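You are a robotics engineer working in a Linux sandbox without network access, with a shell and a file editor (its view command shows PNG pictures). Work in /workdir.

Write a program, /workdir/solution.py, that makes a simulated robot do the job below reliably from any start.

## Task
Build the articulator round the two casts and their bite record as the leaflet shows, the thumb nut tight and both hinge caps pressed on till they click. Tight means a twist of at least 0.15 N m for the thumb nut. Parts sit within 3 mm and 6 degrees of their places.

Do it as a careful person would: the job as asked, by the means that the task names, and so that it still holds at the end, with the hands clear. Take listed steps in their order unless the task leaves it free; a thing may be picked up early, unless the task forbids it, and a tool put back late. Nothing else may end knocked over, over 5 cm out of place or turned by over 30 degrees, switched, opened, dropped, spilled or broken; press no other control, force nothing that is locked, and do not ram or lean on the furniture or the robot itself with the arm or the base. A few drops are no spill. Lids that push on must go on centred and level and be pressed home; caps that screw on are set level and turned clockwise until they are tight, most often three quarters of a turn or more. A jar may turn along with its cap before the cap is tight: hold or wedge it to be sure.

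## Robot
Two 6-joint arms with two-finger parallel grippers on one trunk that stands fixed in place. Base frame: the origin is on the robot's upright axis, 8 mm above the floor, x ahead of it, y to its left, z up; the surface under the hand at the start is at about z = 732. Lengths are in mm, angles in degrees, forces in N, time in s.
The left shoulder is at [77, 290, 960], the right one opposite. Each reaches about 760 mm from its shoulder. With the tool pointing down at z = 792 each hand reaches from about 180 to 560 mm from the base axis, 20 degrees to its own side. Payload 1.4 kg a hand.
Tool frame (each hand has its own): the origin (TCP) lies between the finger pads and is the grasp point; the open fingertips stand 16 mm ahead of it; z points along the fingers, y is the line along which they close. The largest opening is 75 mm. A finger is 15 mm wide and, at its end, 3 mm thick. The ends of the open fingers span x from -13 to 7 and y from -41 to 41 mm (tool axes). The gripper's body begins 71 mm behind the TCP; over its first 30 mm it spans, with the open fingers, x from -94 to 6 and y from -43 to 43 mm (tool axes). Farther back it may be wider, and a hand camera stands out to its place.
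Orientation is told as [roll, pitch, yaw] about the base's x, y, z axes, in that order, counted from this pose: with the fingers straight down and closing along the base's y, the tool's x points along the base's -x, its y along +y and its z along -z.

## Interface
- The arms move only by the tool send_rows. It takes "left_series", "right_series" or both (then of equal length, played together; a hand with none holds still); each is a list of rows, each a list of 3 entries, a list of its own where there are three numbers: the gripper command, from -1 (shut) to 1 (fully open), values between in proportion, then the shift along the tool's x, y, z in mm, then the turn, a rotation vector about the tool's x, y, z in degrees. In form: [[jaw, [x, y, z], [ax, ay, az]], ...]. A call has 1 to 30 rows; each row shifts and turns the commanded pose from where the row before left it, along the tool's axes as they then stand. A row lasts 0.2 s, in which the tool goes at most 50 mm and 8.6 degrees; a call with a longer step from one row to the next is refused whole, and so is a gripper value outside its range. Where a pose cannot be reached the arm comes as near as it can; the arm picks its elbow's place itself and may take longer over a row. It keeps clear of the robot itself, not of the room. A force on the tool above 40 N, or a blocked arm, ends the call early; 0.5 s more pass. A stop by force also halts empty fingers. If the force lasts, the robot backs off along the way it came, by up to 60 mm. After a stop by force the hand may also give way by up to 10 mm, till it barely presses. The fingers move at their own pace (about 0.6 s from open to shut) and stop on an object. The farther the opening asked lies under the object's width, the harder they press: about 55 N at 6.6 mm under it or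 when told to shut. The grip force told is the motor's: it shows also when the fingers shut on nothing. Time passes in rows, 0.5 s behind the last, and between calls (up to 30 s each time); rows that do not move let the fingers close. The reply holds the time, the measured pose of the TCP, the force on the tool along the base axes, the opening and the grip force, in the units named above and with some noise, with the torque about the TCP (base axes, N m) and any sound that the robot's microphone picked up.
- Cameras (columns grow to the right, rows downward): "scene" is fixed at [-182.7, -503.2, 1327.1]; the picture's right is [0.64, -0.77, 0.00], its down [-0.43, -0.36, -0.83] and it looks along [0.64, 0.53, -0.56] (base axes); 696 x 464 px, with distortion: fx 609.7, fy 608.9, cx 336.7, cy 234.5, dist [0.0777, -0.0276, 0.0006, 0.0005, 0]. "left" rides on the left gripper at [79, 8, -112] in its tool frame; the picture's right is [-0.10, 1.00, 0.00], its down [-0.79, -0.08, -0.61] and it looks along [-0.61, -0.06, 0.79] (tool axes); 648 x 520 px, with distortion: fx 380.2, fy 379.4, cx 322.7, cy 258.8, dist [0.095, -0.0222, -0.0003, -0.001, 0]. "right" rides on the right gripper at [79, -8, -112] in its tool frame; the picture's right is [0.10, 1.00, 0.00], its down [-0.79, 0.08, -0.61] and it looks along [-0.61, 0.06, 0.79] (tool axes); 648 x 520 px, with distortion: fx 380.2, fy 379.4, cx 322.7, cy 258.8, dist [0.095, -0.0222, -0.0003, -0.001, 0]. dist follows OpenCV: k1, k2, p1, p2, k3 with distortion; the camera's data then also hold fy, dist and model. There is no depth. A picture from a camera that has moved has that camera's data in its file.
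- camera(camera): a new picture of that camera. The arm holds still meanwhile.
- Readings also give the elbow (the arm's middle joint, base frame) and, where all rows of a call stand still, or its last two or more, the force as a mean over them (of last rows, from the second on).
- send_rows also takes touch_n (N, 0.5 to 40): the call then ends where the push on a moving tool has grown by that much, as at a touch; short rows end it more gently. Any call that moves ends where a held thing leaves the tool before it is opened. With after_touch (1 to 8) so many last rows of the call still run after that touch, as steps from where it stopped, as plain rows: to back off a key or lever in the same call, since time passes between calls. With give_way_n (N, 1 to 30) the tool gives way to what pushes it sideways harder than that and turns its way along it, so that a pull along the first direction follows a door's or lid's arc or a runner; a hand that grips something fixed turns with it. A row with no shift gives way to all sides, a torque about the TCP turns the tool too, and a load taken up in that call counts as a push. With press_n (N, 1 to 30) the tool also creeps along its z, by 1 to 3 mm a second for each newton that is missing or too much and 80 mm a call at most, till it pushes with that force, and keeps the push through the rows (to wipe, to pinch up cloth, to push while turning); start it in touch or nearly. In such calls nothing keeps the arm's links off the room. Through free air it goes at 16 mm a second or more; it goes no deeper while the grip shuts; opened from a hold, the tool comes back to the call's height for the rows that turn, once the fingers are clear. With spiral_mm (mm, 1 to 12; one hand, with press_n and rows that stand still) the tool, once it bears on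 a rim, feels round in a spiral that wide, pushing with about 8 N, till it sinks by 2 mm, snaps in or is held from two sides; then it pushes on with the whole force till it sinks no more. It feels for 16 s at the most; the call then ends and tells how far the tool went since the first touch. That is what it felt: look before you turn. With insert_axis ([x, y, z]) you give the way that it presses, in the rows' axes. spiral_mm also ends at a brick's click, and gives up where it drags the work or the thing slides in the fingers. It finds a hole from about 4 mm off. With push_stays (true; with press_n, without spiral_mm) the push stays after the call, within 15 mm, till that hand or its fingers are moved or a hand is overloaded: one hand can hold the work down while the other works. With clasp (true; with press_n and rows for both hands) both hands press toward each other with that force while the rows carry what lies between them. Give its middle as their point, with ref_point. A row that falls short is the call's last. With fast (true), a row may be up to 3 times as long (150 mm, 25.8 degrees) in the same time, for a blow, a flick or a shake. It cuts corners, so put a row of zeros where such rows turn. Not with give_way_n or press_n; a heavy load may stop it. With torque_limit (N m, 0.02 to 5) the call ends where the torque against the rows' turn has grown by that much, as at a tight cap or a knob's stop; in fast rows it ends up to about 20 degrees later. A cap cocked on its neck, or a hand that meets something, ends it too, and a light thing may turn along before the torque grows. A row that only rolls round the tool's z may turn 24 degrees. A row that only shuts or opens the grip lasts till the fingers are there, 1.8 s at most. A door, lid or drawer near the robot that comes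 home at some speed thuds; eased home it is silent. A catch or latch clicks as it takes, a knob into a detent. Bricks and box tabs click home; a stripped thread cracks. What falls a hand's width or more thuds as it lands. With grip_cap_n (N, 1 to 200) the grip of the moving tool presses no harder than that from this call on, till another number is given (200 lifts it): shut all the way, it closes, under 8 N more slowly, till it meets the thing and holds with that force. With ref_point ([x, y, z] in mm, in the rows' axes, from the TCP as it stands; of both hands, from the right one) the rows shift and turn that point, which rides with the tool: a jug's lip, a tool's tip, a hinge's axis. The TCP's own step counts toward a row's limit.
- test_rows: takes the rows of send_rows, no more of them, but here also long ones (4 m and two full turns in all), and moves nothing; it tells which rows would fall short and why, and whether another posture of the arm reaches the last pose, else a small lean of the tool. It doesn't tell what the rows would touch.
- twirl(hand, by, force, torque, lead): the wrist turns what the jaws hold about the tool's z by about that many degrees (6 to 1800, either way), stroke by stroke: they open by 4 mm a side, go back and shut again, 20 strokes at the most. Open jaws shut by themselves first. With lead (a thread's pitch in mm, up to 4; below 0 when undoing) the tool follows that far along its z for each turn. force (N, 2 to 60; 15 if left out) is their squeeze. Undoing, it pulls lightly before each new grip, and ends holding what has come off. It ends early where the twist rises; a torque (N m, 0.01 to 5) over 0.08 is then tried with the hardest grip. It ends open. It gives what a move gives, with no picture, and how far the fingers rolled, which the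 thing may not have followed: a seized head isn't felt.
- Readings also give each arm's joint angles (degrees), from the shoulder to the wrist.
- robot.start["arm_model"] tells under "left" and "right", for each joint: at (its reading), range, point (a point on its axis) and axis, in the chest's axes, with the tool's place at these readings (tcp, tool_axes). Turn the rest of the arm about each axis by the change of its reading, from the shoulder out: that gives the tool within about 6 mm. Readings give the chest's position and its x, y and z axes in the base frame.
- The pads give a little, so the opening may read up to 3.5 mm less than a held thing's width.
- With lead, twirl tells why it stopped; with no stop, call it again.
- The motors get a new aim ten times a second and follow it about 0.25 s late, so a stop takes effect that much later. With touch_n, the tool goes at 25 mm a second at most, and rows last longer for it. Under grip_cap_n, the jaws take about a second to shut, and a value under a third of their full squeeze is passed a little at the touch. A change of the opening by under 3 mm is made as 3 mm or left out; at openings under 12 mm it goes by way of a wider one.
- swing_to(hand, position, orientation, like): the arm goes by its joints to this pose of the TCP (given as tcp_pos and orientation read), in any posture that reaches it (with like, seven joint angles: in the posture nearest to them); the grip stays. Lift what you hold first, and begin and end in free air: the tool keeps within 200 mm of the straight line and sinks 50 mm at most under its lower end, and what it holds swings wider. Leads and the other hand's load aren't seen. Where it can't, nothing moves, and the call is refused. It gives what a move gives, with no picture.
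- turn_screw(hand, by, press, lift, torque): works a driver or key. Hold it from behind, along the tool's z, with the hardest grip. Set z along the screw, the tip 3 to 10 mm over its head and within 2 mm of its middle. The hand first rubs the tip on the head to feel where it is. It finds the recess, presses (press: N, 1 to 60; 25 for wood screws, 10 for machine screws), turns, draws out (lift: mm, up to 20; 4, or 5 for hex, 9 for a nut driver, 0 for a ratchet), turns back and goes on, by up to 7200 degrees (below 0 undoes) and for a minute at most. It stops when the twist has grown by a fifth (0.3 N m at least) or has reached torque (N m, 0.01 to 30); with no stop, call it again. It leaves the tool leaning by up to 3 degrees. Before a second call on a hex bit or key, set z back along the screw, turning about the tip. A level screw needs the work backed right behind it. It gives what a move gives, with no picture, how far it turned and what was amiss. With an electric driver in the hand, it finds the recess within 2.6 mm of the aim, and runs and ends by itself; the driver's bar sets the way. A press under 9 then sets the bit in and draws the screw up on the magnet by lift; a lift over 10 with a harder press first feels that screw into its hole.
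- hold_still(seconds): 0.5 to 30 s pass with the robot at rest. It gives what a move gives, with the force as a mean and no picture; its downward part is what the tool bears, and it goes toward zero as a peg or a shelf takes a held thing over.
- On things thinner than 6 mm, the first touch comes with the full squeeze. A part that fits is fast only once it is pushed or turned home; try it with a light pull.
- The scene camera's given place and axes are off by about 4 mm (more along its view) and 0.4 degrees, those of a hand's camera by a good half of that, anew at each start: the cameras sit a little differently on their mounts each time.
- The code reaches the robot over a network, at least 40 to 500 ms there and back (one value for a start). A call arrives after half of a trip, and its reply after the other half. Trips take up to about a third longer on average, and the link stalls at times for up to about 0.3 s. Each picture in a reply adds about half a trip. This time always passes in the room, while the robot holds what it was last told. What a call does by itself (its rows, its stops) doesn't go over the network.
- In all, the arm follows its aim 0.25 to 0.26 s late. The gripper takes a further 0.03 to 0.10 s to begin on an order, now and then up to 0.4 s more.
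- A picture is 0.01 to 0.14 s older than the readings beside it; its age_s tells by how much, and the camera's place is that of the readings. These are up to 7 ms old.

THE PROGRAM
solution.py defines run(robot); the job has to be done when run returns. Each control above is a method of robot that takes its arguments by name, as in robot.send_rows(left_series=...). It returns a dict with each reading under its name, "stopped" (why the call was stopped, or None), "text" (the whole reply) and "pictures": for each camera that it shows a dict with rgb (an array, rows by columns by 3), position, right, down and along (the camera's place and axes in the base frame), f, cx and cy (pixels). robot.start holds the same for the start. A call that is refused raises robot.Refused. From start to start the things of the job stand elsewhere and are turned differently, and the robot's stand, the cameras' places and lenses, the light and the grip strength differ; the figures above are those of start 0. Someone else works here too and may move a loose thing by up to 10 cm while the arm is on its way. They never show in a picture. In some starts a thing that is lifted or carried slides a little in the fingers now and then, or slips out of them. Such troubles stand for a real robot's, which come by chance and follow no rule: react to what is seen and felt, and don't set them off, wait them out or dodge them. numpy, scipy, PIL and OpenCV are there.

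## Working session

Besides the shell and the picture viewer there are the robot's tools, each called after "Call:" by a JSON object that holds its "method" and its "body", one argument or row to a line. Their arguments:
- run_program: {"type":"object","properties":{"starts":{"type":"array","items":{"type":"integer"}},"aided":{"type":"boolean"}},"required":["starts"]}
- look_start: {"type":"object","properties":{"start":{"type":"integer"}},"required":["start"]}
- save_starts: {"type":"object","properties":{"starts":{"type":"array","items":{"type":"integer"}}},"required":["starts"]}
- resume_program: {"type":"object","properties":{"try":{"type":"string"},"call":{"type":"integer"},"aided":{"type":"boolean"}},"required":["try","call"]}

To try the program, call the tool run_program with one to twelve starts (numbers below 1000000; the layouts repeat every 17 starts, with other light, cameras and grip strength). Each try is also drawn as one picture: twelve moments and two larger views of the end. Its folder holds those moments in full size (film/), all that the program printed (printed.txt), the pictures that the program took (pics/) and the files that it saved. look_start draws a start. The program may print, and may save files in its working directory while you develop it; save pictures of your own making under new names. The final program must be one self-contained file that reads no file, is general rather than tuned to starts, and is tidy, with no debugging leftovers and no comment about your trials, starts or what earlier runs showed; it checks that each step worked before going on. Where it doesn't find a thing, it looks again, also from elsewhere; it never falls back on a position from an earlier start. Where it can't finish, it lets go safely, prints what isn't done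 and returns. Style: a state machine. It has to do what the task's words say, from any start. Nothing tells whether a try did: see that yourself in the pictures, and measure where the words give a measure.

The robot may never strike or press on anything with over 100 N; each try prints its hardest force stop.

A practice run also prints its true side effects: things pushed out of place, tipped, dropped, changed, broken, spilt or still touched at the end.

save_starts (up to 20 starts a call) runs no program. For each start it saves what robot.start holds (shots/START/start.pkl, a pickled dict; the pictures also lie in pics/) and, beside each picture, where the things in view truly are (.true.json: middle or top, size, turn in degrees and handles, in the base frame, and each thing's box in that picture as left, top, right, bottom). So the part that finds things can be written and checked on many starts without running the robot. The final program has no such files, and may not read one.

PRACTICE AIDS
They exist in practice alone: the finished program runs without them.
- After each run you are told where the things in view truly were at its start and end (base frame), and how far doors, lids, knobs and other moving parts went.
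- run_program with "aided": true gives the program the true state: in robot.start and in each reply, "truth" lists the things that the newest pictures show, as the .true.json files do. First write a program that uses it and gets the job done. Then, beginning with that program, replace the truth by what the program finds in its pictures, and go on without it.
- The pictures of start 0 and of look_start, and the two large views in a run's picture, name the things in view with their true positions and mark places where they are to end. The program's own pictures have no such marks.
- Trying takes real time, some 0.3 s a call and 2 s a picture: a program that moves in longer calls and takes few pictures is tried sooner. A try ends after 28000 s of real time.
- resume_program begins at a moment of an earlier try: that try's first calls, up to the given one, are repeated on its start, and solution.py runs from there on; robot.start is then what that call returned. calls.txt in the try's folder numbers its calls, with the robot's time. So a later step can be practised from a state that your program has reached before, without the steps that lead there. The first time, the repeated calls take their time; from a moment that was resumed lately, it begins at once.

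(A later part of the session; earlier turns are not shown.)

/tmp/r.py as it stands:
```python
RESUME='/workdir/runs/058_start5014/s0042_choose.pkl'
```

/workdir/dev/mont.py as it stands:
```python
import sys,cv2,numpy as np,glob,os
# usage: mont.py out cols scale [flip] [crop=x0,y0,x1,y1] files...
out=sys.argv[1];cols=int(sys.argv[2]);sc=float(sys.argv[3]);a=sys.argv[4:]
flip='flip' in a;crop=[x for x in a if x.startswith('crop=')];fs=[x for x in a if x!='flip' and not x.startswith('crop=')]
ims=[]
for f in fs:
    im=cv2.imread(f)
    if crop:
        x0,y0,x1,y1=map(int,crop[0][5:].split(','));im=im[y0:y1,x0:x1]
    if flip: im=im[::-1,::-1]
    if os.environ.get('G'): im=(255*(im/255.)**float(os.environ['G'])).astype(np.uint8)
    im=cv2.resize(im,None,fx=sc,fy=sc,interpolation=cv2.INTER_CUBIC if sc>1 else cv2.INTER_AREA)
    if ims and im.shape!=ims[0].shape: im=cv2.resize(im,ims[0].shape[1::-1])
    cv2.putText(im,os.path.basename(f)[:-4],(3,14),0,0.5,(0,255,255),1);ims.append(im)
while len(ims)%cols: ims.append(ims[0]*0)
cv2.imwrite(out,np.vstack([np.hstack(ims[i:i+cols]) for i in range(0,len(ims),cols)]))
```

View /tmp/m.png

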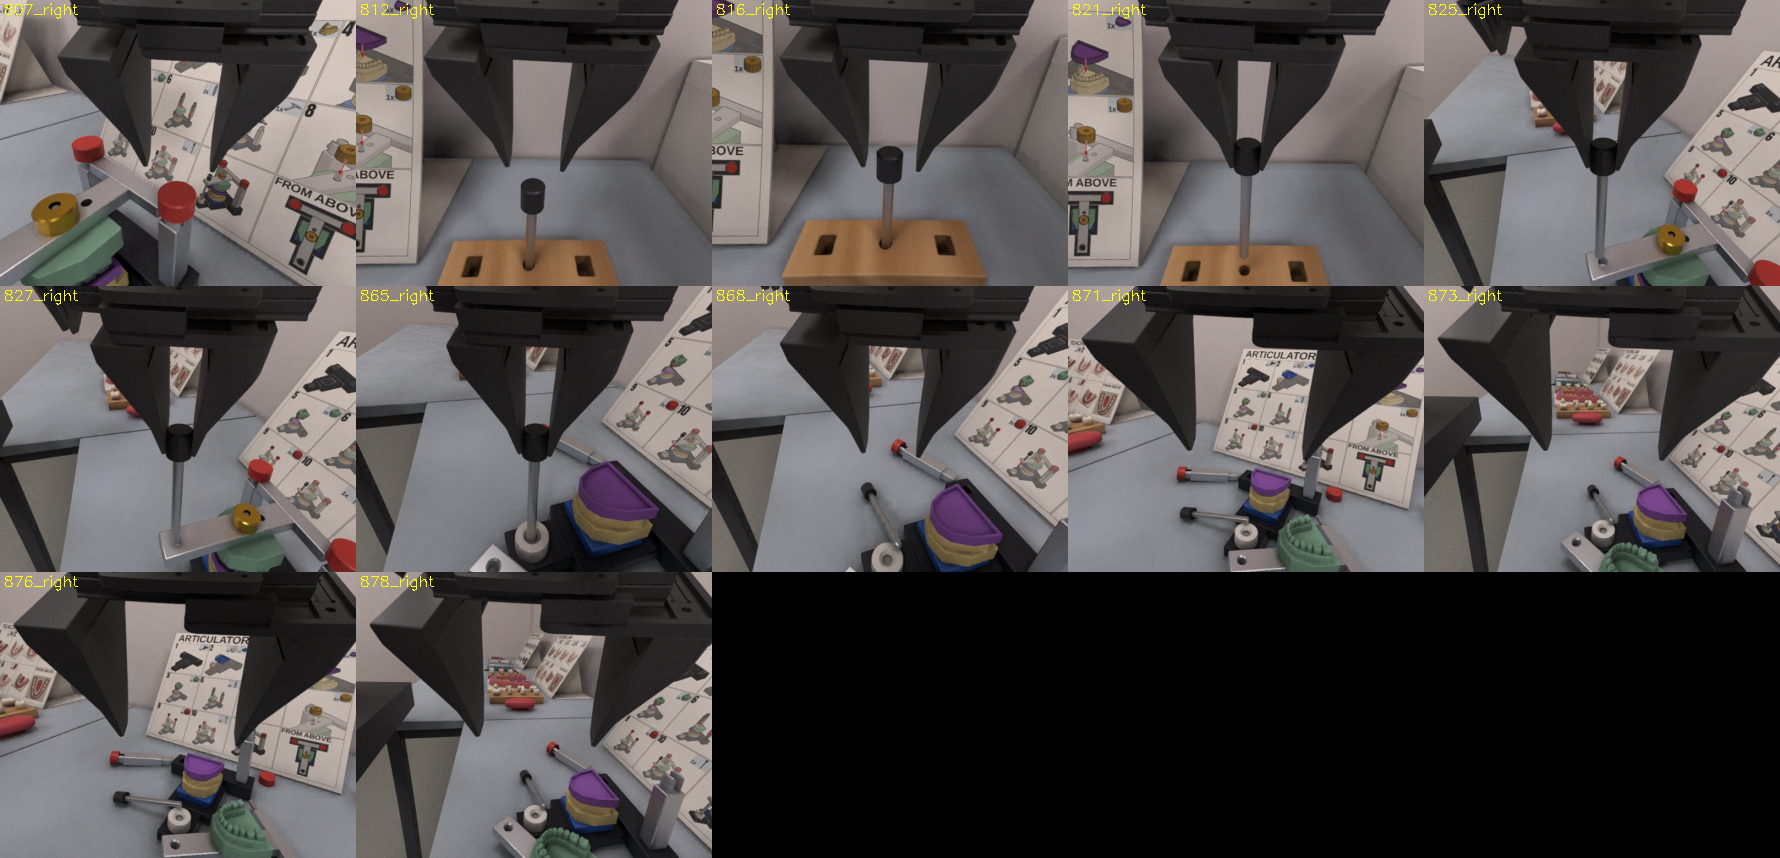

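```bash
cd /workdir && P=runs/061_start6003/pics; python3 dev/mont.py /tmp/m.png 2 5 flip crop=260,0,400,130 $P/825_right.png $P/827_right.png; cat dev/res.sh; cat dev/build.py; ls dev
```

```text
#!/bin/bash
# res.sh run snapshot [extra.py] : build for a resume
(echo "RESUME='/workdir/runs/$1/$2.pkl'"; [ -n "$3" ] && cat $3) > /tmp/r.py; python3 /workdir/dev/build.py /tmp/r.py
"""python3 dev/build.py [final] [extra.py ...]: concatenates src (and the dev wrapper) into solution.py"""
import glob,sys
text=''.join(open(f).read().rstrip('\n')+'\n\n\n' for f in sorted(glob.glob('/workdir/src/*.py')))
if 'final' not in sys.argv:
    text+=open('/workdir/dev/wrapper.py').read()
    for f in sys.argv[1:]: text+='\n\n'+open(f).read()
open('/workdir/solution.py','w').write(text.rstrip('\n')+'\n')
compile(text,'solution.py','exec');print(text.count('\n'),'lines')
arm_eval.py
b1.py
b2.py
b3.py
base0.py
boot.py
bounce.py
build.py
calib.py
centring.sh
closeups.py
collect.py
crop.py
drops.py
ed.py
end049.py
fall_test.py
fit_arm.py
fit_finger.py
fit_frame.py
fit_leaf.py
fit_parts.py
flip_test.py
frameP.json
framefits.pkl
gather.py
hid_test.py
hunt2.py
hunt_dbg.py
hunt_plan.py
hunt_test.py
joints.py
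lag.py
lag2.py
layouts.pkl
layouts.py
lib.py
liftfit.py
loc_all.py
loc_test.py
misfits.py
mont.py
near.py
nut.py
partsP.json
picmap.py
plan_test.py
plate.py
plot.py
py
refit_arm.py
replay.py
res.sh
snap.py
story.sh
surprises.py
surprises2.py
survey_test.py
t1.py
t53.py
tools.py
tr.py
trueup.py
truth.py
v0000.jpg
v0049.jpg
v0051.jpg
v0057.jpg
v0068.jpg
v0070.jpg
v0072.jpg
v0073.jpg
v0075.jpg
v0076.jpg
v0077.jpg
v0079.jpg
v0080.jpg
v0082.jpg
v0247.jpg
v0252.jpg
v0256.jpg
v0258.jpg
way2.py
way_cmp.py
way_test.py
wrapper.py
x_aside.py
x_drop.py
x_fine.py
x_move.py
x_nut.py
x_nut2.py
x_nut3.py
x_res.py
x_slip.py
```

View /tmp/m.png

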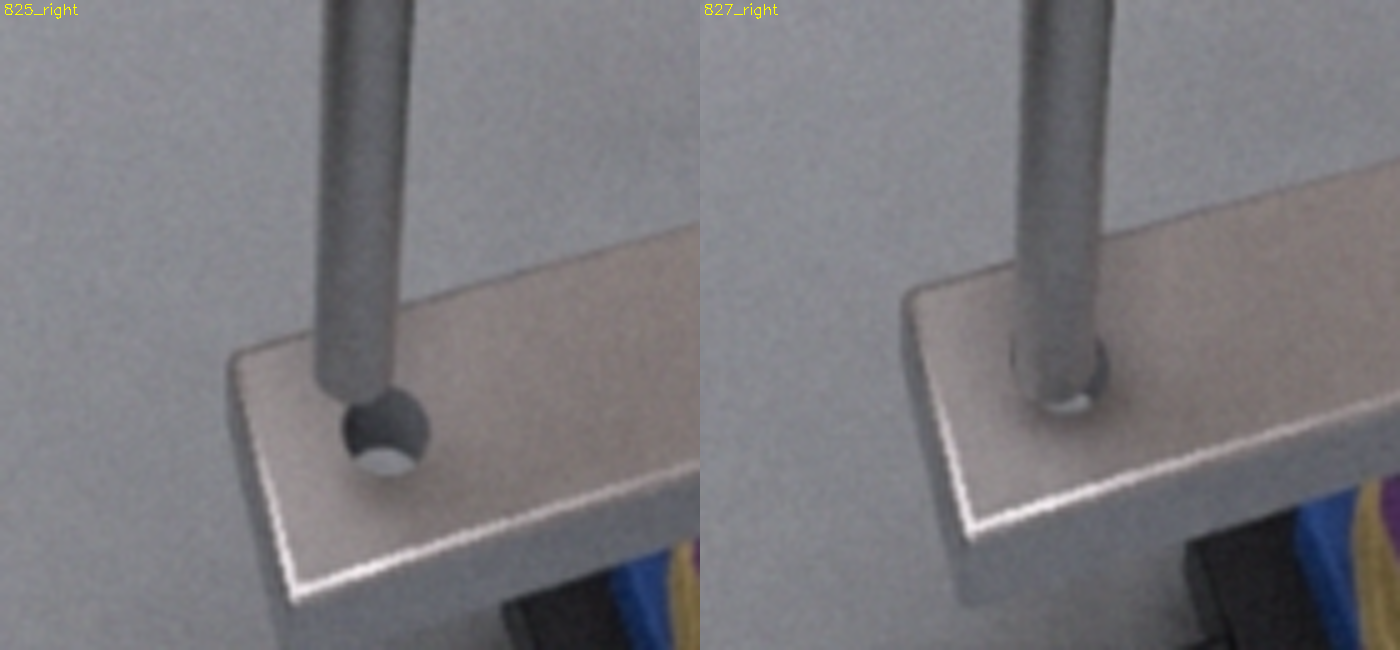

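```bash
cd /workdir && cat src/c_parts.py
```

```text
# ---------------------------------------------------------------------------
# The gripper
# ---------------------------------------------------------------------------

WIDE_OPEN, HALF_OPEN, SPARE_OPENING = 75.0, 42.0, 16.0
PAD = np.array([0.0, 0.0, 10.0])
FINGER_OUTER = np.array([(6.0, 2.8, 14.3), (6.16, 7.53, -12.72), (6.4, 23.14, -50.6)])
FINGER_INNER = np.array([(5.4, 0.03, 14.46), (-5.13, 0.0, 14.52), (-18.7, 0.08, -0.82), (-45.8, 1.96, -30.6)])
FINGER_SECTIONS = ((15, -5.3, 0, 2.8), (-13, -30, 0.5, 7.5), (-55, -69, 2, 25), (-70, -84, 2, 25))


def finger_outlines(gap):
    shape = Shape(1.5)
    for side in (1, -1):
        outer, inner = ((line + [0, gap / 2, 0]) * [1, side, 1] for line in (FINGER_OUTER, FINGER_INNER))
        toward = unit(np.array([79, -side * gap / 2, -100.0]))
        tip = np.array([outer[0] + [0, 0.6 * side, 0.58], inner[0] + [0, -0.6 * side, 0.58]])
        shape.contour(outer, [0, side, 0], toward).contour(tip, UP, toward, 3).contour(inner, [0, -side, 0], toward)
    return shape


@functools.lru_cache(maxsize=None)
def gripper_shape(gap):
    shape = Shape()
    for side in (1, -1):
        for pair in zip(FINGER_SECTIONS, FINGER_SECTIONS[1:]):
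            shape.solid([(x, side * (gap / 2 + y), z) for z, back, *ys in pair for x in (6.2, back) for y in ys])
    return shape.solid(list(itertools.product((-94, 6), (-50, 50), (-100, -67))))


# ---------------------------------------------------------------------------
# The parts. Each has its origin under its middle, x toward the hinge, z up
# ---------------------------------------------------------------------------

CAST = mirrored([(28.5, 29), (-1.5, 29), (-22.5, 19), (-28.5, 0)])
TEETH_OUTSIDE = mirrored([(18, 26.9), (0, 23.2), (-14, 17.7), (-20.7, 8), (-22.3, 0)])
TEETH_INSIDE = mirrored([(17, 15), (0, 11), (-10, 8), (-15, 4), (-17, 0)])


def frame_shape():
    shape = Shape(3).prism(rectangle(47.6, 84, 74), 3.2, 28, 1.9, foot=0.7)
    shape.prism(rectangle(-30, 48.6, 36), 3.2, 18.3, 1.9, foot=0.7)
    shape.prism(rectangle(-84, -29, 20), 3.2, 18.4, 1.9, foot=0.7)
    shape.hole(rectangle(-12.3, 29.3, 16.45), 18.3, 0.3, 1.6).hole(circle(9.7, -63.1), 18.4, 0.3, 1.7)
    for y in (55.1, -55.1):
        shape.hole(rectangle(57.5, 74.1, 6.5, y), 28, 0.3, 1.5)
    return shape


def incisal_table_shape():
    shape = Shape(shade=6.9).prism(circle(15), 7, 22, 1).prism(circle(9), 0, 7, top=0, crease=0.5)
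    return shape.hole(circle(7.9), 22, 0.3).hole(circle(4.9), 22, 0.3, 3.2)


def plate_shape():
    shape = Shape(2, "blue", 7.9).prism(rectangle(-27, 27, 27), 8, 20, 1.7)
    shape.prism(rectangle(-20, 20, 16), 0, 8, 1, top=0, side=0.3, foot=0.3, crease=1)
    return shape.hole(rectangle(-18.7, 18.7, 14.5), 20, 0.3, 1.8)


def with_teeth(shape, roots, tips):
    for a, b, c, d in zip(TEETH_OUTSIDE, TEETH_OUTSIDE[1:], TEETH_INSIDE, TEETH_INSIDE[1:]):
        shape.solid([(*corner, z) for corner in (a, b, c, d) for z in (roots, tips)])
        a, b = np.r_[a, tips], np.r_[b, tips]
        shape.edge(a, b, np.sign(tips - roots) * UP, np.cross(unit(b - a), UP), 2.6, 0, 0.3)
    return shape


def lower_cast_shape():
    shape = Shape(2, "yellow", 7.9).prism(CAST, 8, 23.4, 0.5, crease=0.5)
    return with_teeth(shape.prism(rectangle(-18, 18, 14), 0, 8, top=0, side=0.3, foot=0.3, crease=1), 23.4, 39.1)


def record_shape():
    outline = mirrored([(24, 31.4), (-0.3, 27.1), (-17, 18.2), (-23.9, 7.3)])
    return Shape(2, "purple").prism(outline, 0, 11, 0.1, crease=0.2)


def upper_cast_shape():
    shape = with_teeth(Shape(2, "green", 16).prism(CAST, 16.5, 36, 0.5, crease=0.5), 16.5, 0)
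    shape.prism(circle(2.95, 0.6, n=16), 46, 59.6, foot=0, top=0.3, side=0.3)
    return shape.prism(circle(3, 19.6, n=16), 41.6, 42.6, foot=0, side=0, top=0.2, crease=1)


def post_shape():
    shape = Shape().prism(rectangle(-11, 11, 9), 20, 96, 1.3, crease=0.5, foot=0.5)
    shape.prism(rectangle(-8, 8, 6), 0, 20, 0.5, top=0, side=0.5, foot=0.3)
    angles = np.linspace(-1.05, 1.05, 8)
    for side in (1, -1):
        shape.prism(side * 9 * np.c_[np.cos(angles), np.sin(angles)], 96, 112, foot=0, top=0.3, side=0.6)
    return shape


def arm_shape():
    shape = Shape().prism(rectangle(-75, 60, 12.9), 0.4, 12, 1.25, foot=0.5, crease=0.25)
    shape.prism(rectangle(59.5, 74.8, 45), 0.2, 11.9, 0.8, foot=0.5, crease=0.25)
    for ends in ((45, 66.5), (-66.5, -45)):
        shape.prism(circle(3.65, n=16), *ends, top=0.3, side=0.3, foot=0.3, crease=0, at=pose((67, 0, 6), rot("x", -90)))
    for radius, x in ((3.8, 29), (3.8, 10), (4.5, -61.3)):
        shape.hole(circle(radius, x, n=16), 12, 1.5)
    return shape


def nut_shape():
    return Shape().prism(circle(12.3), 0, 13.3).hole(circle(11.35), 14.4).hole(circle(3.15, n=16), 14.4, 1)


def cap_shape():
    return Shape(2, "red").prism(circle(13.9), 0, 14.9, 0.6, crease=0).hole(circle(9.2), 0, 1, 0.1, -UP)


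def pin_shape():
    shape = Shape().prism(circle(8.9), 94, 114, 0.8, crease=0)
    return shape.prism(circle(4, n=16), 0, 95, top=0, foot=0, side=0.7)


def leaflet_shape():
    board = pose((-96, 0, 2), rot("y", -60))
    shape = Shape(8).prism(rectangle(0, 297, 210), -3.5, 0, crease=0, at=board)
    lines = [[(x, -201, 0), (x, 201, 0)] for x in (7.5, 93, 180, 266.5)]
    lines += [[(7.5, y, 0), (266.5, y, 0)] for y in (-201, -101, 0, 101, 201)]
    for line in lines:
        shape.contour(apply(board, line), [1, 1, 1], board[:3, 2], 0.5)
    return shape.prism(rectangle(-90, 96, 200), 0, 3, top=0, side=0, foot=0)


@dataclass(frozen=True)
class Grip:
    """The fingers close across the part, turned by yaw, at x, on a band round the height level; their tips go down to low."""
    width: float
    level: float
    low: float
    x: float = 0.0
    yaw: float = 0.0
    cost: float = 0.0

    @property
    def opening(self):
        return min(self.width + SPARE_OPENING, WIDE_OPEN)


def both_ways(*grips):
    return tuple(replace(grip, yaw=grip.yaw + turn) for grip in grips for turn in (0, 180))


@dataclass(frozen=True, eq=False)
class Kind:
    shape: Shape
    colour: str = None
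    period: float = 360.0       # the turn after which it looks the same; ROUND for any turn
    grips: tuple = ()
    squeeze: float = 25.0       # N
    mouth: float = 8.0          # how far above its seat it first meets what takes it
    lead: tuple = (0, 0, 0)     # the point of it that goes in first
    proud: float = 3.5          # how far above its seat it may stand when it is let go
    play: float = 0.6           # how far it tends to lie off the middle of what takes it
    reversible: bool = False    # whether it is the same upside down
    twins: tuple = ()           # other poses in which it looks nearly the same

    def stances(self):
        """The different ways in which it can lie on the bench, upright first."""
        turns = [rot("z", yaw) @ rot("x", flip) for yaw in np.arange(0, 360, self.period)
                 for flip in ((0, 180) if self.reversible else (0,))]
        downs = [-UP]
        for down in self.shape.footings:
            if cdist([turn @ down for turn in turns], downs).min() > 0.15:
                downs.append(down)
        return [self.shape.lying(rot("y", np.degrees(np.arccos(-z))) @ rot("z", -np.degrees(np.arctan2(y, x))))
                for x, y, z in downs]

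    def yaws(self, stance, step):
        return np.arange(0, self.period if abs(stance[2, 2]) > 0.999 else 360, step)


ROUND = 15.0
FRAME = Kind(frame_shape(), "black")
LEAFLET = Kind(leaflet_shape(), twins=(upright(0, 100.5, 0, 0), upright(0, -100.5, 0, 0)))
STAND = Kind(Shape(3, "wood").prism(rectangle(-25, 25, 75), 0.2, 30, 1.5), "wood", 180)
INCISAL_TABLE = Kind(incisal_table_shape(), "ivory", ROUND, (Grip(30, 14.5, 10),), mouth=7)
PLATE = Kind(plate_shape(), "blue", 180, (Grip(54, 14, 10.5), Grip(54, 14, 10.5, yaw=90, cost=0.3)),
             twins=(upright(0, 0, 0, 90),))
LOWER_CAST = Kind(lower_cast_shape(), "yellow", 360, both_ways(Grip(58, 16, 11, x=7), Grip(57, 16, 11, yaw=90, cost=1)), 35)
RECORD = Kind(record_shape(), "purple", 360, both_ways(Grip(48, 5.5, 2.2, yaw=90), Grip(59, 5.5, 2.2, x=8, cost=1)),
              15, 3.5, proud=1.8, play=np.inf, reversible=True)
UPPER_CAST = Kind(upper_cast_shape(), "green", 360, both_ways(Grip(58, 26, 20, x=7), Grip(57, 26, 20, yaw=90, cost=1)),
                  35, 3.5, proud=1.8, play=np.inf)
POST = Kind(post_shape(), None, 180, (Grip(18, 78, 72), Grip(22, 78, 72, yaw=90)), 40, 20, proud=8)
ARM = Kind(arm_shape(), None, 360, both_ways(Grip(26, 6, 2.5, x=19)), 50, 24, (10, 0, 0), 3.2, reversible=True)
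NUT = Kind(nut_shape(), "brass", ROUND, (Grip(24, 7, 3),), 35, 12, proud=8.5, reversible=True)
CAP = Kind(cap_shape(), "red", ROUND, (Grip(27, 7.5, 3.5),), 30, 8, proud=4.2)
PIN = Kind(pin_shape(), None, ROUND, (Grip(18, 104, 97),), 35, 88, proud=5)

# The leaflet's steps: each part's name and kind, its seat on the frame, and what it goes onto.
STEPS = (
    ("incisal table", INCISAL_TABLE, (-62.8, 0, 10.3), "frame"),
    ("mounting plate", PLATE, (8.8, 0, 10), "frame"),
    ("lower cast", LOWER_CAST, (8.5, 0, 22), "mounting plate"),
    ("bite record", RECORD, (6, 0, 58.5), "lower cast"),
    ("upper cast", UPPER_CAST, (8.5, 0, 65.5), "bite record"),
    ("left post", POST, (66, 55, 8), "frame"),
    ("right post", POST, (66, -55, 8), "frame"),
    ("arm", ARM, (-1, 0, 102), "upper cast"),
    ("thumb nut", NUT, (9, 0, 114), "upper cast"),
    ("left cap", CAP, (66, 55, 115.3), "left post"),
    ("right cap", CAP, (66, -55, 115.3), "right post"),
    ("incisal pin", PIN, (-62.3, 0, 26), "arm"),
)
IN_STAND = {"left post": (0, 50, 10), "right post": (0, -50, 10), "incisal pin": (0, 0, 5)}
```

```bash
cd /workdir && cat dev/wrapper.py && cat src/f_belief.py
```

```text
# ---- development wrapper: logging only ----
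import pickle, time, traceback, io, os
np.set_printoptions(suppress=True, linewidth=220, precision=2)
RESUME = None
_log = []
_T0 = time.process_time()
def log(*a):
    _log.append(' '.join(('%.2f' % x if isinstance(x, float) else str(x)) for x in a))
def tw(a):
    return to_twist(a) * [1, 1, 1, 57.3, 57.3, 57.3]
class Spy:
    def __init__(s, robot):
        s.r = robot; s.start = robot.start; s.Refused = robot.Refused; s.n = 0; s.pics = 0; s.calls = []; s.truth = {}; s.clock = 0; s.last = robot.start
    def __getattr__(s, name):
        f = getattr(s.r, name)
        def g(**k):
            try: rep = f(**k)
            except s.Refused as e:
                log('   REFUSED', name, e); raise
            s.n += 1; s.pics += name == 'camera'
            s.calls.append((name, k, {a: b for a, b in rep.items() if a != 'pictures'}))
            if name == 'camera': s.truth = rep.get('truth', [])
            if 'clock' in rep: s.clock = rep['clock']; s.last = rep
            odd = {a: b for a, b in rep.items() if b and not a.startswith(('left_', 'right_', 'chest', 'left joints', 'right joints')) and a not in ('text', 'truth', 'pictures', 'clock')}
            if odd: log('   #%d' % s.n, name, odd)
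            return rep
        return g
_study = Sight.study; _fit = Sight.fit; _learn = Sight.learn; _track = Sight.track
def study(s):
    s.fits = {}; s.learned = {}; t = time.process_time()
    before = {x: (x.found, s.belief.expect(s.camera, x)[0]) for x in s.world.things if x.parent}
    _study(s); out = s.confirmed
    spy = s.world.robot
    im = (255 * (s.view.rgb[..., ::-1] / 255.) ** .8).astype(np.uint8); im = cv2.resize(im, None, fx=1.5, fy=1.5, interpolation=cv2.INTER_CUBIC)
    words = []
    for x, f in {**s.fits, **s.learned}.items():
        if f.seen < 0.2: continue
        words.append('%s%s %d/%d' % ('' if x in out else '!', ('+' if x in out and not before.get(x, [0])[0] else '') + x.name[0] + x.name.split()[-1][:3], f.score * 100, f.seen * 100))
        o = f.outline; miss, clear = o.misses(f.at, .7)
        for p, m, c in zip(s.view.project(apply(f.at, o.points)), miss, clear):
            q = (p + .5) * 1.5 - .5
            cv2.circle(im, (int(q[0] * 16), int(q[1] * 16)), 9, ((0, 255, 0) if x in out else (0, 255, 255)) if abs(m) < 1 and c > .3 else (0, 0, 255), -1, cv2.LINE_AA, 4)
    cv2.imwrite('v%04d.jpg' % spy.n, im[::-1, ::-1], [cv2.IMWRITE_JPEG_QUALITY, 88])
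    log('  look #%d p%d %s %.1fs' % (spy.n, spy.pics, s.hand.name[0], time.process_time() - t), ', '.join(words))
    for x in (s.world.frame, JOB.part):
        if x in out and x in before: log('      surprise', x.name, tw(inverse(before[x][1]) @ s.belief.expect(s.camera, x)[0]))
    if JOB.part and JOB.part.kind is NUT and not JOB.held and JOB.part.parent is s.world.frame: log('      NUT', *[tw(inverse(s.world.frame.placed @ x.seat) @ x.placed).round(1) for x in (JOB.part, s.world.named['arm'], s.world.named['upper cast'], s.world.named['bite record'])])
    if JOB.held: log('      to target', tw(inverse(JOB.target) @ JOB.part.placed))
    return out
def fit(s, thing, *a):
    f = _fit(s, thing, *a)
    if not a: s.fits[thing] = f
    return f
def learn(s, thing, f):
    s.learned[thing] = f; return _learn(s, thing, f)
Sight.study, Sight.fit, Sight.learn = study, fit, learn
_creep = Hand.creep; _follow = Hand.follow; _jaws = Hand.set_jaws
D6 = np.array([1, 1, 1, 57.3, 57.3, 57.3])
def creep(s, goal, point, push=NO_FORCE, free=True, **k):
    a = s.missing(goal, point) * D6; q = s.joints; _creep(s, goal, point, push, free, **k)
    log('    creep #%d' % s.robot.n, a.round(1), '->', (s.missing(goal, point) * D6).round(1), 'dq', (s.joints - q).round(2), 'F', s.reading('ft_force'), *(['push %.1f h %.2f' % (norm(push), JOB.height)] if JOB.held and not free else ['force', push.round(1)] if push.any() else []))
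def follow(s, path, *a, **k):
    _follow(s, path, *a, **k)
    if len(path) > 2: log('    follow #%d' % s.robot.n, s.name[0], len(path), s.tool.placed[:3, 3].round(0), 'q', s.joints.round(0), 'err', s.joints - path[-1], 'load', s.load, 'fr', s.friction_at(s.joints))
_send = Hand.send
def send(s, c, **k):
    import sys
    who = sys._getframe(2).f_code.co_name; a = s.tool.placed; _send(s, c, **k)
    if who in ('tighten', 'press'): log('    %s #%d' % (who, s.robot.n), 'moved', (-s.missing(a, PAD) * D6).round(1), 'lag6 %.2f' % (s.command - s.joints - s.load)[5], 'F', s.reading('ft_force'), 'T', s.reading('torque'), s.gap)
Hand.send = send
def jaws(s, *a, **k):
    _jaws(s, *a, **k); log('    jaws #%d' % s.robot.n, a, s.gap, s.reading('grip_force'), 'F', s.reading('ft_force'))
Hand.creep, Hand.follow, Hand.set_jaws = creep, follow, jaws
_CONST = lambda: {k: v for k, v in globals().items() if isinstance(v, (Kind, type)) and getattr(v, '__module__', None) == Kind.__module__}
class _P(pickle.Pickler):
    def persistent_id(s, o):
        if isinstance(o, Spy): return 'robot'
        if not hasattr(s, 'ids'):
            s.ids = {id(v): k for k, v in _CONST().items()}; s.ids.update({id(v.shape): k + '.shape' for k, v in _CONST().items() if isinstance(v, Kind)})
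        return s.ids.get(id(o))
class _U(pickle.Unpickler):
    def persistent_load(s, k): return s.spy if k == 'robot' else eval(k)
    def load(s):
        j = super().load()
        for x in j.world.things:
            x.best_score = getattr(x, 'best_score', 1.0)
        for h in j.world.hands: h.roughness = getattr(h, 'roughness', np.ones(6))
        return j
def snapshot(job, name):
    for h in job.world.hands: h.reply = {k: v for k, v in h.reply.items() if k != 'pictures'}
    with open('s%04d_%s.pkl' % (job.robot.n, name), 'wb') as f: _P(f, 1).dump(job)
def _state(name):
    f = getattr(Job, name)
    @functools.wraps(f)
    def g(s):
        log('%s %s #%d t=%.0f cpu=%.0f' % (name.upper(), s.part.name if s.part else '', s.robot.n, s.robot.clock, time.process_time() - _T0))
        if name in SNAP: snapshot(s, name)
        try: out = f(s)
        except Exception as e:
            log('  SETBACK', repr(e)); raise
        finally: open('log.txt', 'w').write('\n'.join(_log) + '\n')
        if name in ('plan', 'look_ahead', 'clear_away') and out == s.approach: log('   ', s.part.name, s.move.hand.name, s.move.grip, 'tilt %.0f cost %.1f' % (s.move.tilt, s.move.cost), 'stopover' if s.move.stopover else '')
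        if name in ('make_room', 'press') and s.touch: log('    touch', s.touch.hand.name, 'cost %.1f lean %.0f' % (s.touch.cost, 180 - tilt_of(s.touch.attitude)), s.touch.shift)
        if name in ('search', 'draw') and s.part.parent: log('    now', s.part.found, s.part.middle, 'tilt %.0f' % tilt_of(s.part.placed))
        if name == 'verify': log('    seat error', tw(inverse(s.world.frame.placed @ s.part.seat) @ s.part.placed))
        if name in ('survey', 'finish'):
            for x in s.world.things: log('   ', x.name, x.found, x.done, x.middle.round(1), '%.1f %.1f' % (wrap(yaw_of(x.placed) - 90), tilt_of(x.placed)))
            if name == 'finish':
                for x in s.world.parts: log('    MISFIT', x.name, tw(inverse(s.world.place_of(x)) @ x.placed).round(1))
            log('    bench', s.world.bench.placed[2, 3])
        return out
    setattr(Job, name, g)
SNAP = ('choose', 'search', 'lift', 'insert', 'tighten', 'recover', 'inspect')
STATES = 'prepare start_afresh survey search look_again choose look_ahead make_room clear_away draw turn_back bring plan approach grip lift carry insert true_up release verify reach_nut grip_nut straighten_cast slacken tighten open_nut centre_arm press check_cap put_down recover inspect finish'.split()
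def run(robot):
    global JOB
    for n in STATES:
        if hasattr(Job, n): _state(n)
    spy = Spy(robot); pickle.dump({k: v for k, v in robot.start.items() if k != 'pictures'}, open('start.pkl', 'wb'))
    try:
        if RESUME:
            u = _U(open(RESUME, 'rb')); u.spy = spy; JOB = u.load()
            n, name = os.path.basename(RESUME)[1:-4].split('_', 1); spy.n = int(n)
            JOB.prepare = getattr(JOB, name)
        else: JOB = Job(spy)
        JOB.run()
    except Exception: log(traceback.format_exc()); print(traceback.format_exc()[-700:])
    open('log.txt', 'w').write('\n'.join(_log) + '\n'); pickle.dump(spy.calls, open('calls.pkl', 'wb'))
    print('calls %d pics %d clock %.0f cpu %.0f' % (spy.n, spy.pics, spy.clock, time.process_time() - _T0))
# ---------------------------------------------------------------------------
# What is known: one Kalman filter over the arms' errors and all poses
# ---------------------------------------------------------------------------

class Belief:
    def __init__(self):
        self.slots, self.doubt = {}, np.zeros((0, 0))

    def loosen(self, node, doubt, keep=0.0):
        """Forgets what is known of a node but for the share keep, and adds the doubt."""
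        if node not in self.slots:
            self.slots[node] = slice(len(self.doubt), len(self.doubt) + len(doubt))
            self.doubt = np.pad(self.doubt, (0, len(doubt)))
        slot = self.slots[node]
        self.doubt[slot] *= keep
        self.doubt[:, slot] *= keep
        self.doubt[slot, slot] += doubt

    def relation(self, observer, node):
        """The node's pose in the observer's axes, and its slopes with respect to all errors."""
        slopes = np.zeros((6, len(self.doubt)))
        for sign, end in ((1, node), (-1, observer)):
            for link, slope in end.slopes():
                slopes[:, self.slots[link]] += sign * slope
        placed = node.placed
        return inverse(observer.placed) @ placed, adjoint(inverse(placed)) @ slopes

    def expect(self, observer, node):
        at, slopes = self.relation(observer, node)
        return at, slopes @ self.doubt @ slopes.T

    def learn(self, observer, node, at, information, pull=0.0, floor=0.0):
        total = np.zeros(len(self.doubt))
        for _ in range(2):
            expected, slopes = self.relation(observer, node)
            shared = self.doubt @ slopes.T
            gain = shared @ np.linalg.inv(np.eye(6) + information @ (slopes @ shared + floor))
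            step = gain @ (information @ (to_twist(inverse(expected) @ at) + slopes @ total) + pull) - total
            for link, slot in self.slots.items():
                link.correct(step[slot])
            total += step
        self.doubt -= gain @ information @ shared.T
        self.doubt = (self.doubt + self.doubt.T) / 2


class Node:
    """A pose that rides on a parent's pose."""

    def __init__(self, belief, parent, rest, doubt):
        self.belief = belief
        self.attach(parent, rest, doubt)

    def attach(self, parent, rest, doubt):
        self.parent, self.rest = parent, rest
        self.belief.loosen(self, doubt)

    @property
    def placed(self):
        return self.parent.placed @ self.rest if self.parent else self.rest

    def slopes(self):
        return [(self, adjoint(self.placed))] + (self.parent.slopes() if self.parent else [])

    def correct(self, step):
        self.rest = self.rest @ from_twist(step)


class Errors:
    def __init__(self, belief, values, deviations):
        self.values = np.array(values, float)
        belief.loosen(self, np.diag(np.square(deviations)))

    def correct(self, step):
        self.values += step


JOINT_OFFSET = (0.6, 0.6, 0.8, 2.5, 2.5, 3.0)
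JOINT_SAG = np.array([0, 0.2, 0, 0.3, 0, 0])
JOINT_PLAY = np.array([0.12, 0.05, 0.02, 0.03, 0.08, 0.05])
JOINT_WOBBLE = np.array([0.07, 0.08, 0.1, 0.15, 0.15, 0.2])


class Linkage:
    """Where an arm's tool truly is, from the motors' readings."""

    def __init__(self, belief, hand, joints):
        self.belief, self.hand, self.joints, self.play = belief, hand, joints, np.zeros(6)
        self.base = Errors(belief, np.zeros(3), np.full(3, 8.0))
        self.offset = Errors(belief, np.zeros(6), JOINT_OFFSET)
        self.sag = Errors(belief, JOINT_SAG, np.full(6, 0.3))
        self.wobble = Errors(belief, np.zeros(6), JOINT_WOBBLE)

    def follow(self, joints):
        step = joints - self.joints
        self.joints, self.play = joints, np.clip(self.play - step, -JOINT_PLAY, JOINT_PLAY)
        keep = 0.97 * np.exp(-np.abs(step).sum() / 40)
        self.wobble.values *= keep
        self.belief.loosen(self.wobble, np.diag(JOINT_WOBBLE ** 2) * (1 - keep ** 2), keep)

    def error(self, joints):
        return self.offset.values + self.sag.values * levers(joints) + self.wobble.values + self.play

    def tool_at(self, joints):
        return shifted(forward(self.hand, joints + self.error(joints)), self.base.values)

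    def joints_for(self, tool):
        joints = backward(self.hand, shifted(tool, -self.base.values))
        return joints - self.error(joints - self.offset.values)

    @property
    def placed(self):
        return self.tool_at(self.joints)

    def twists(self, joints):
        """The tool's twist in the base's axes for a degree of each joint."""
        points, axes, _ = chain(self.hand, joints + self.error(joints))
        return np.radians(np.c_[np.cross(points + self.base.values, axes), axes].T)

    def slopes(self):
        twists = self.twists(self.joints)
        return [(self.base, np.eye(6, 3)), (self.offset, twists), (self.wobble, twists),
                (self.sag, twists * levers(self.joints))]
```

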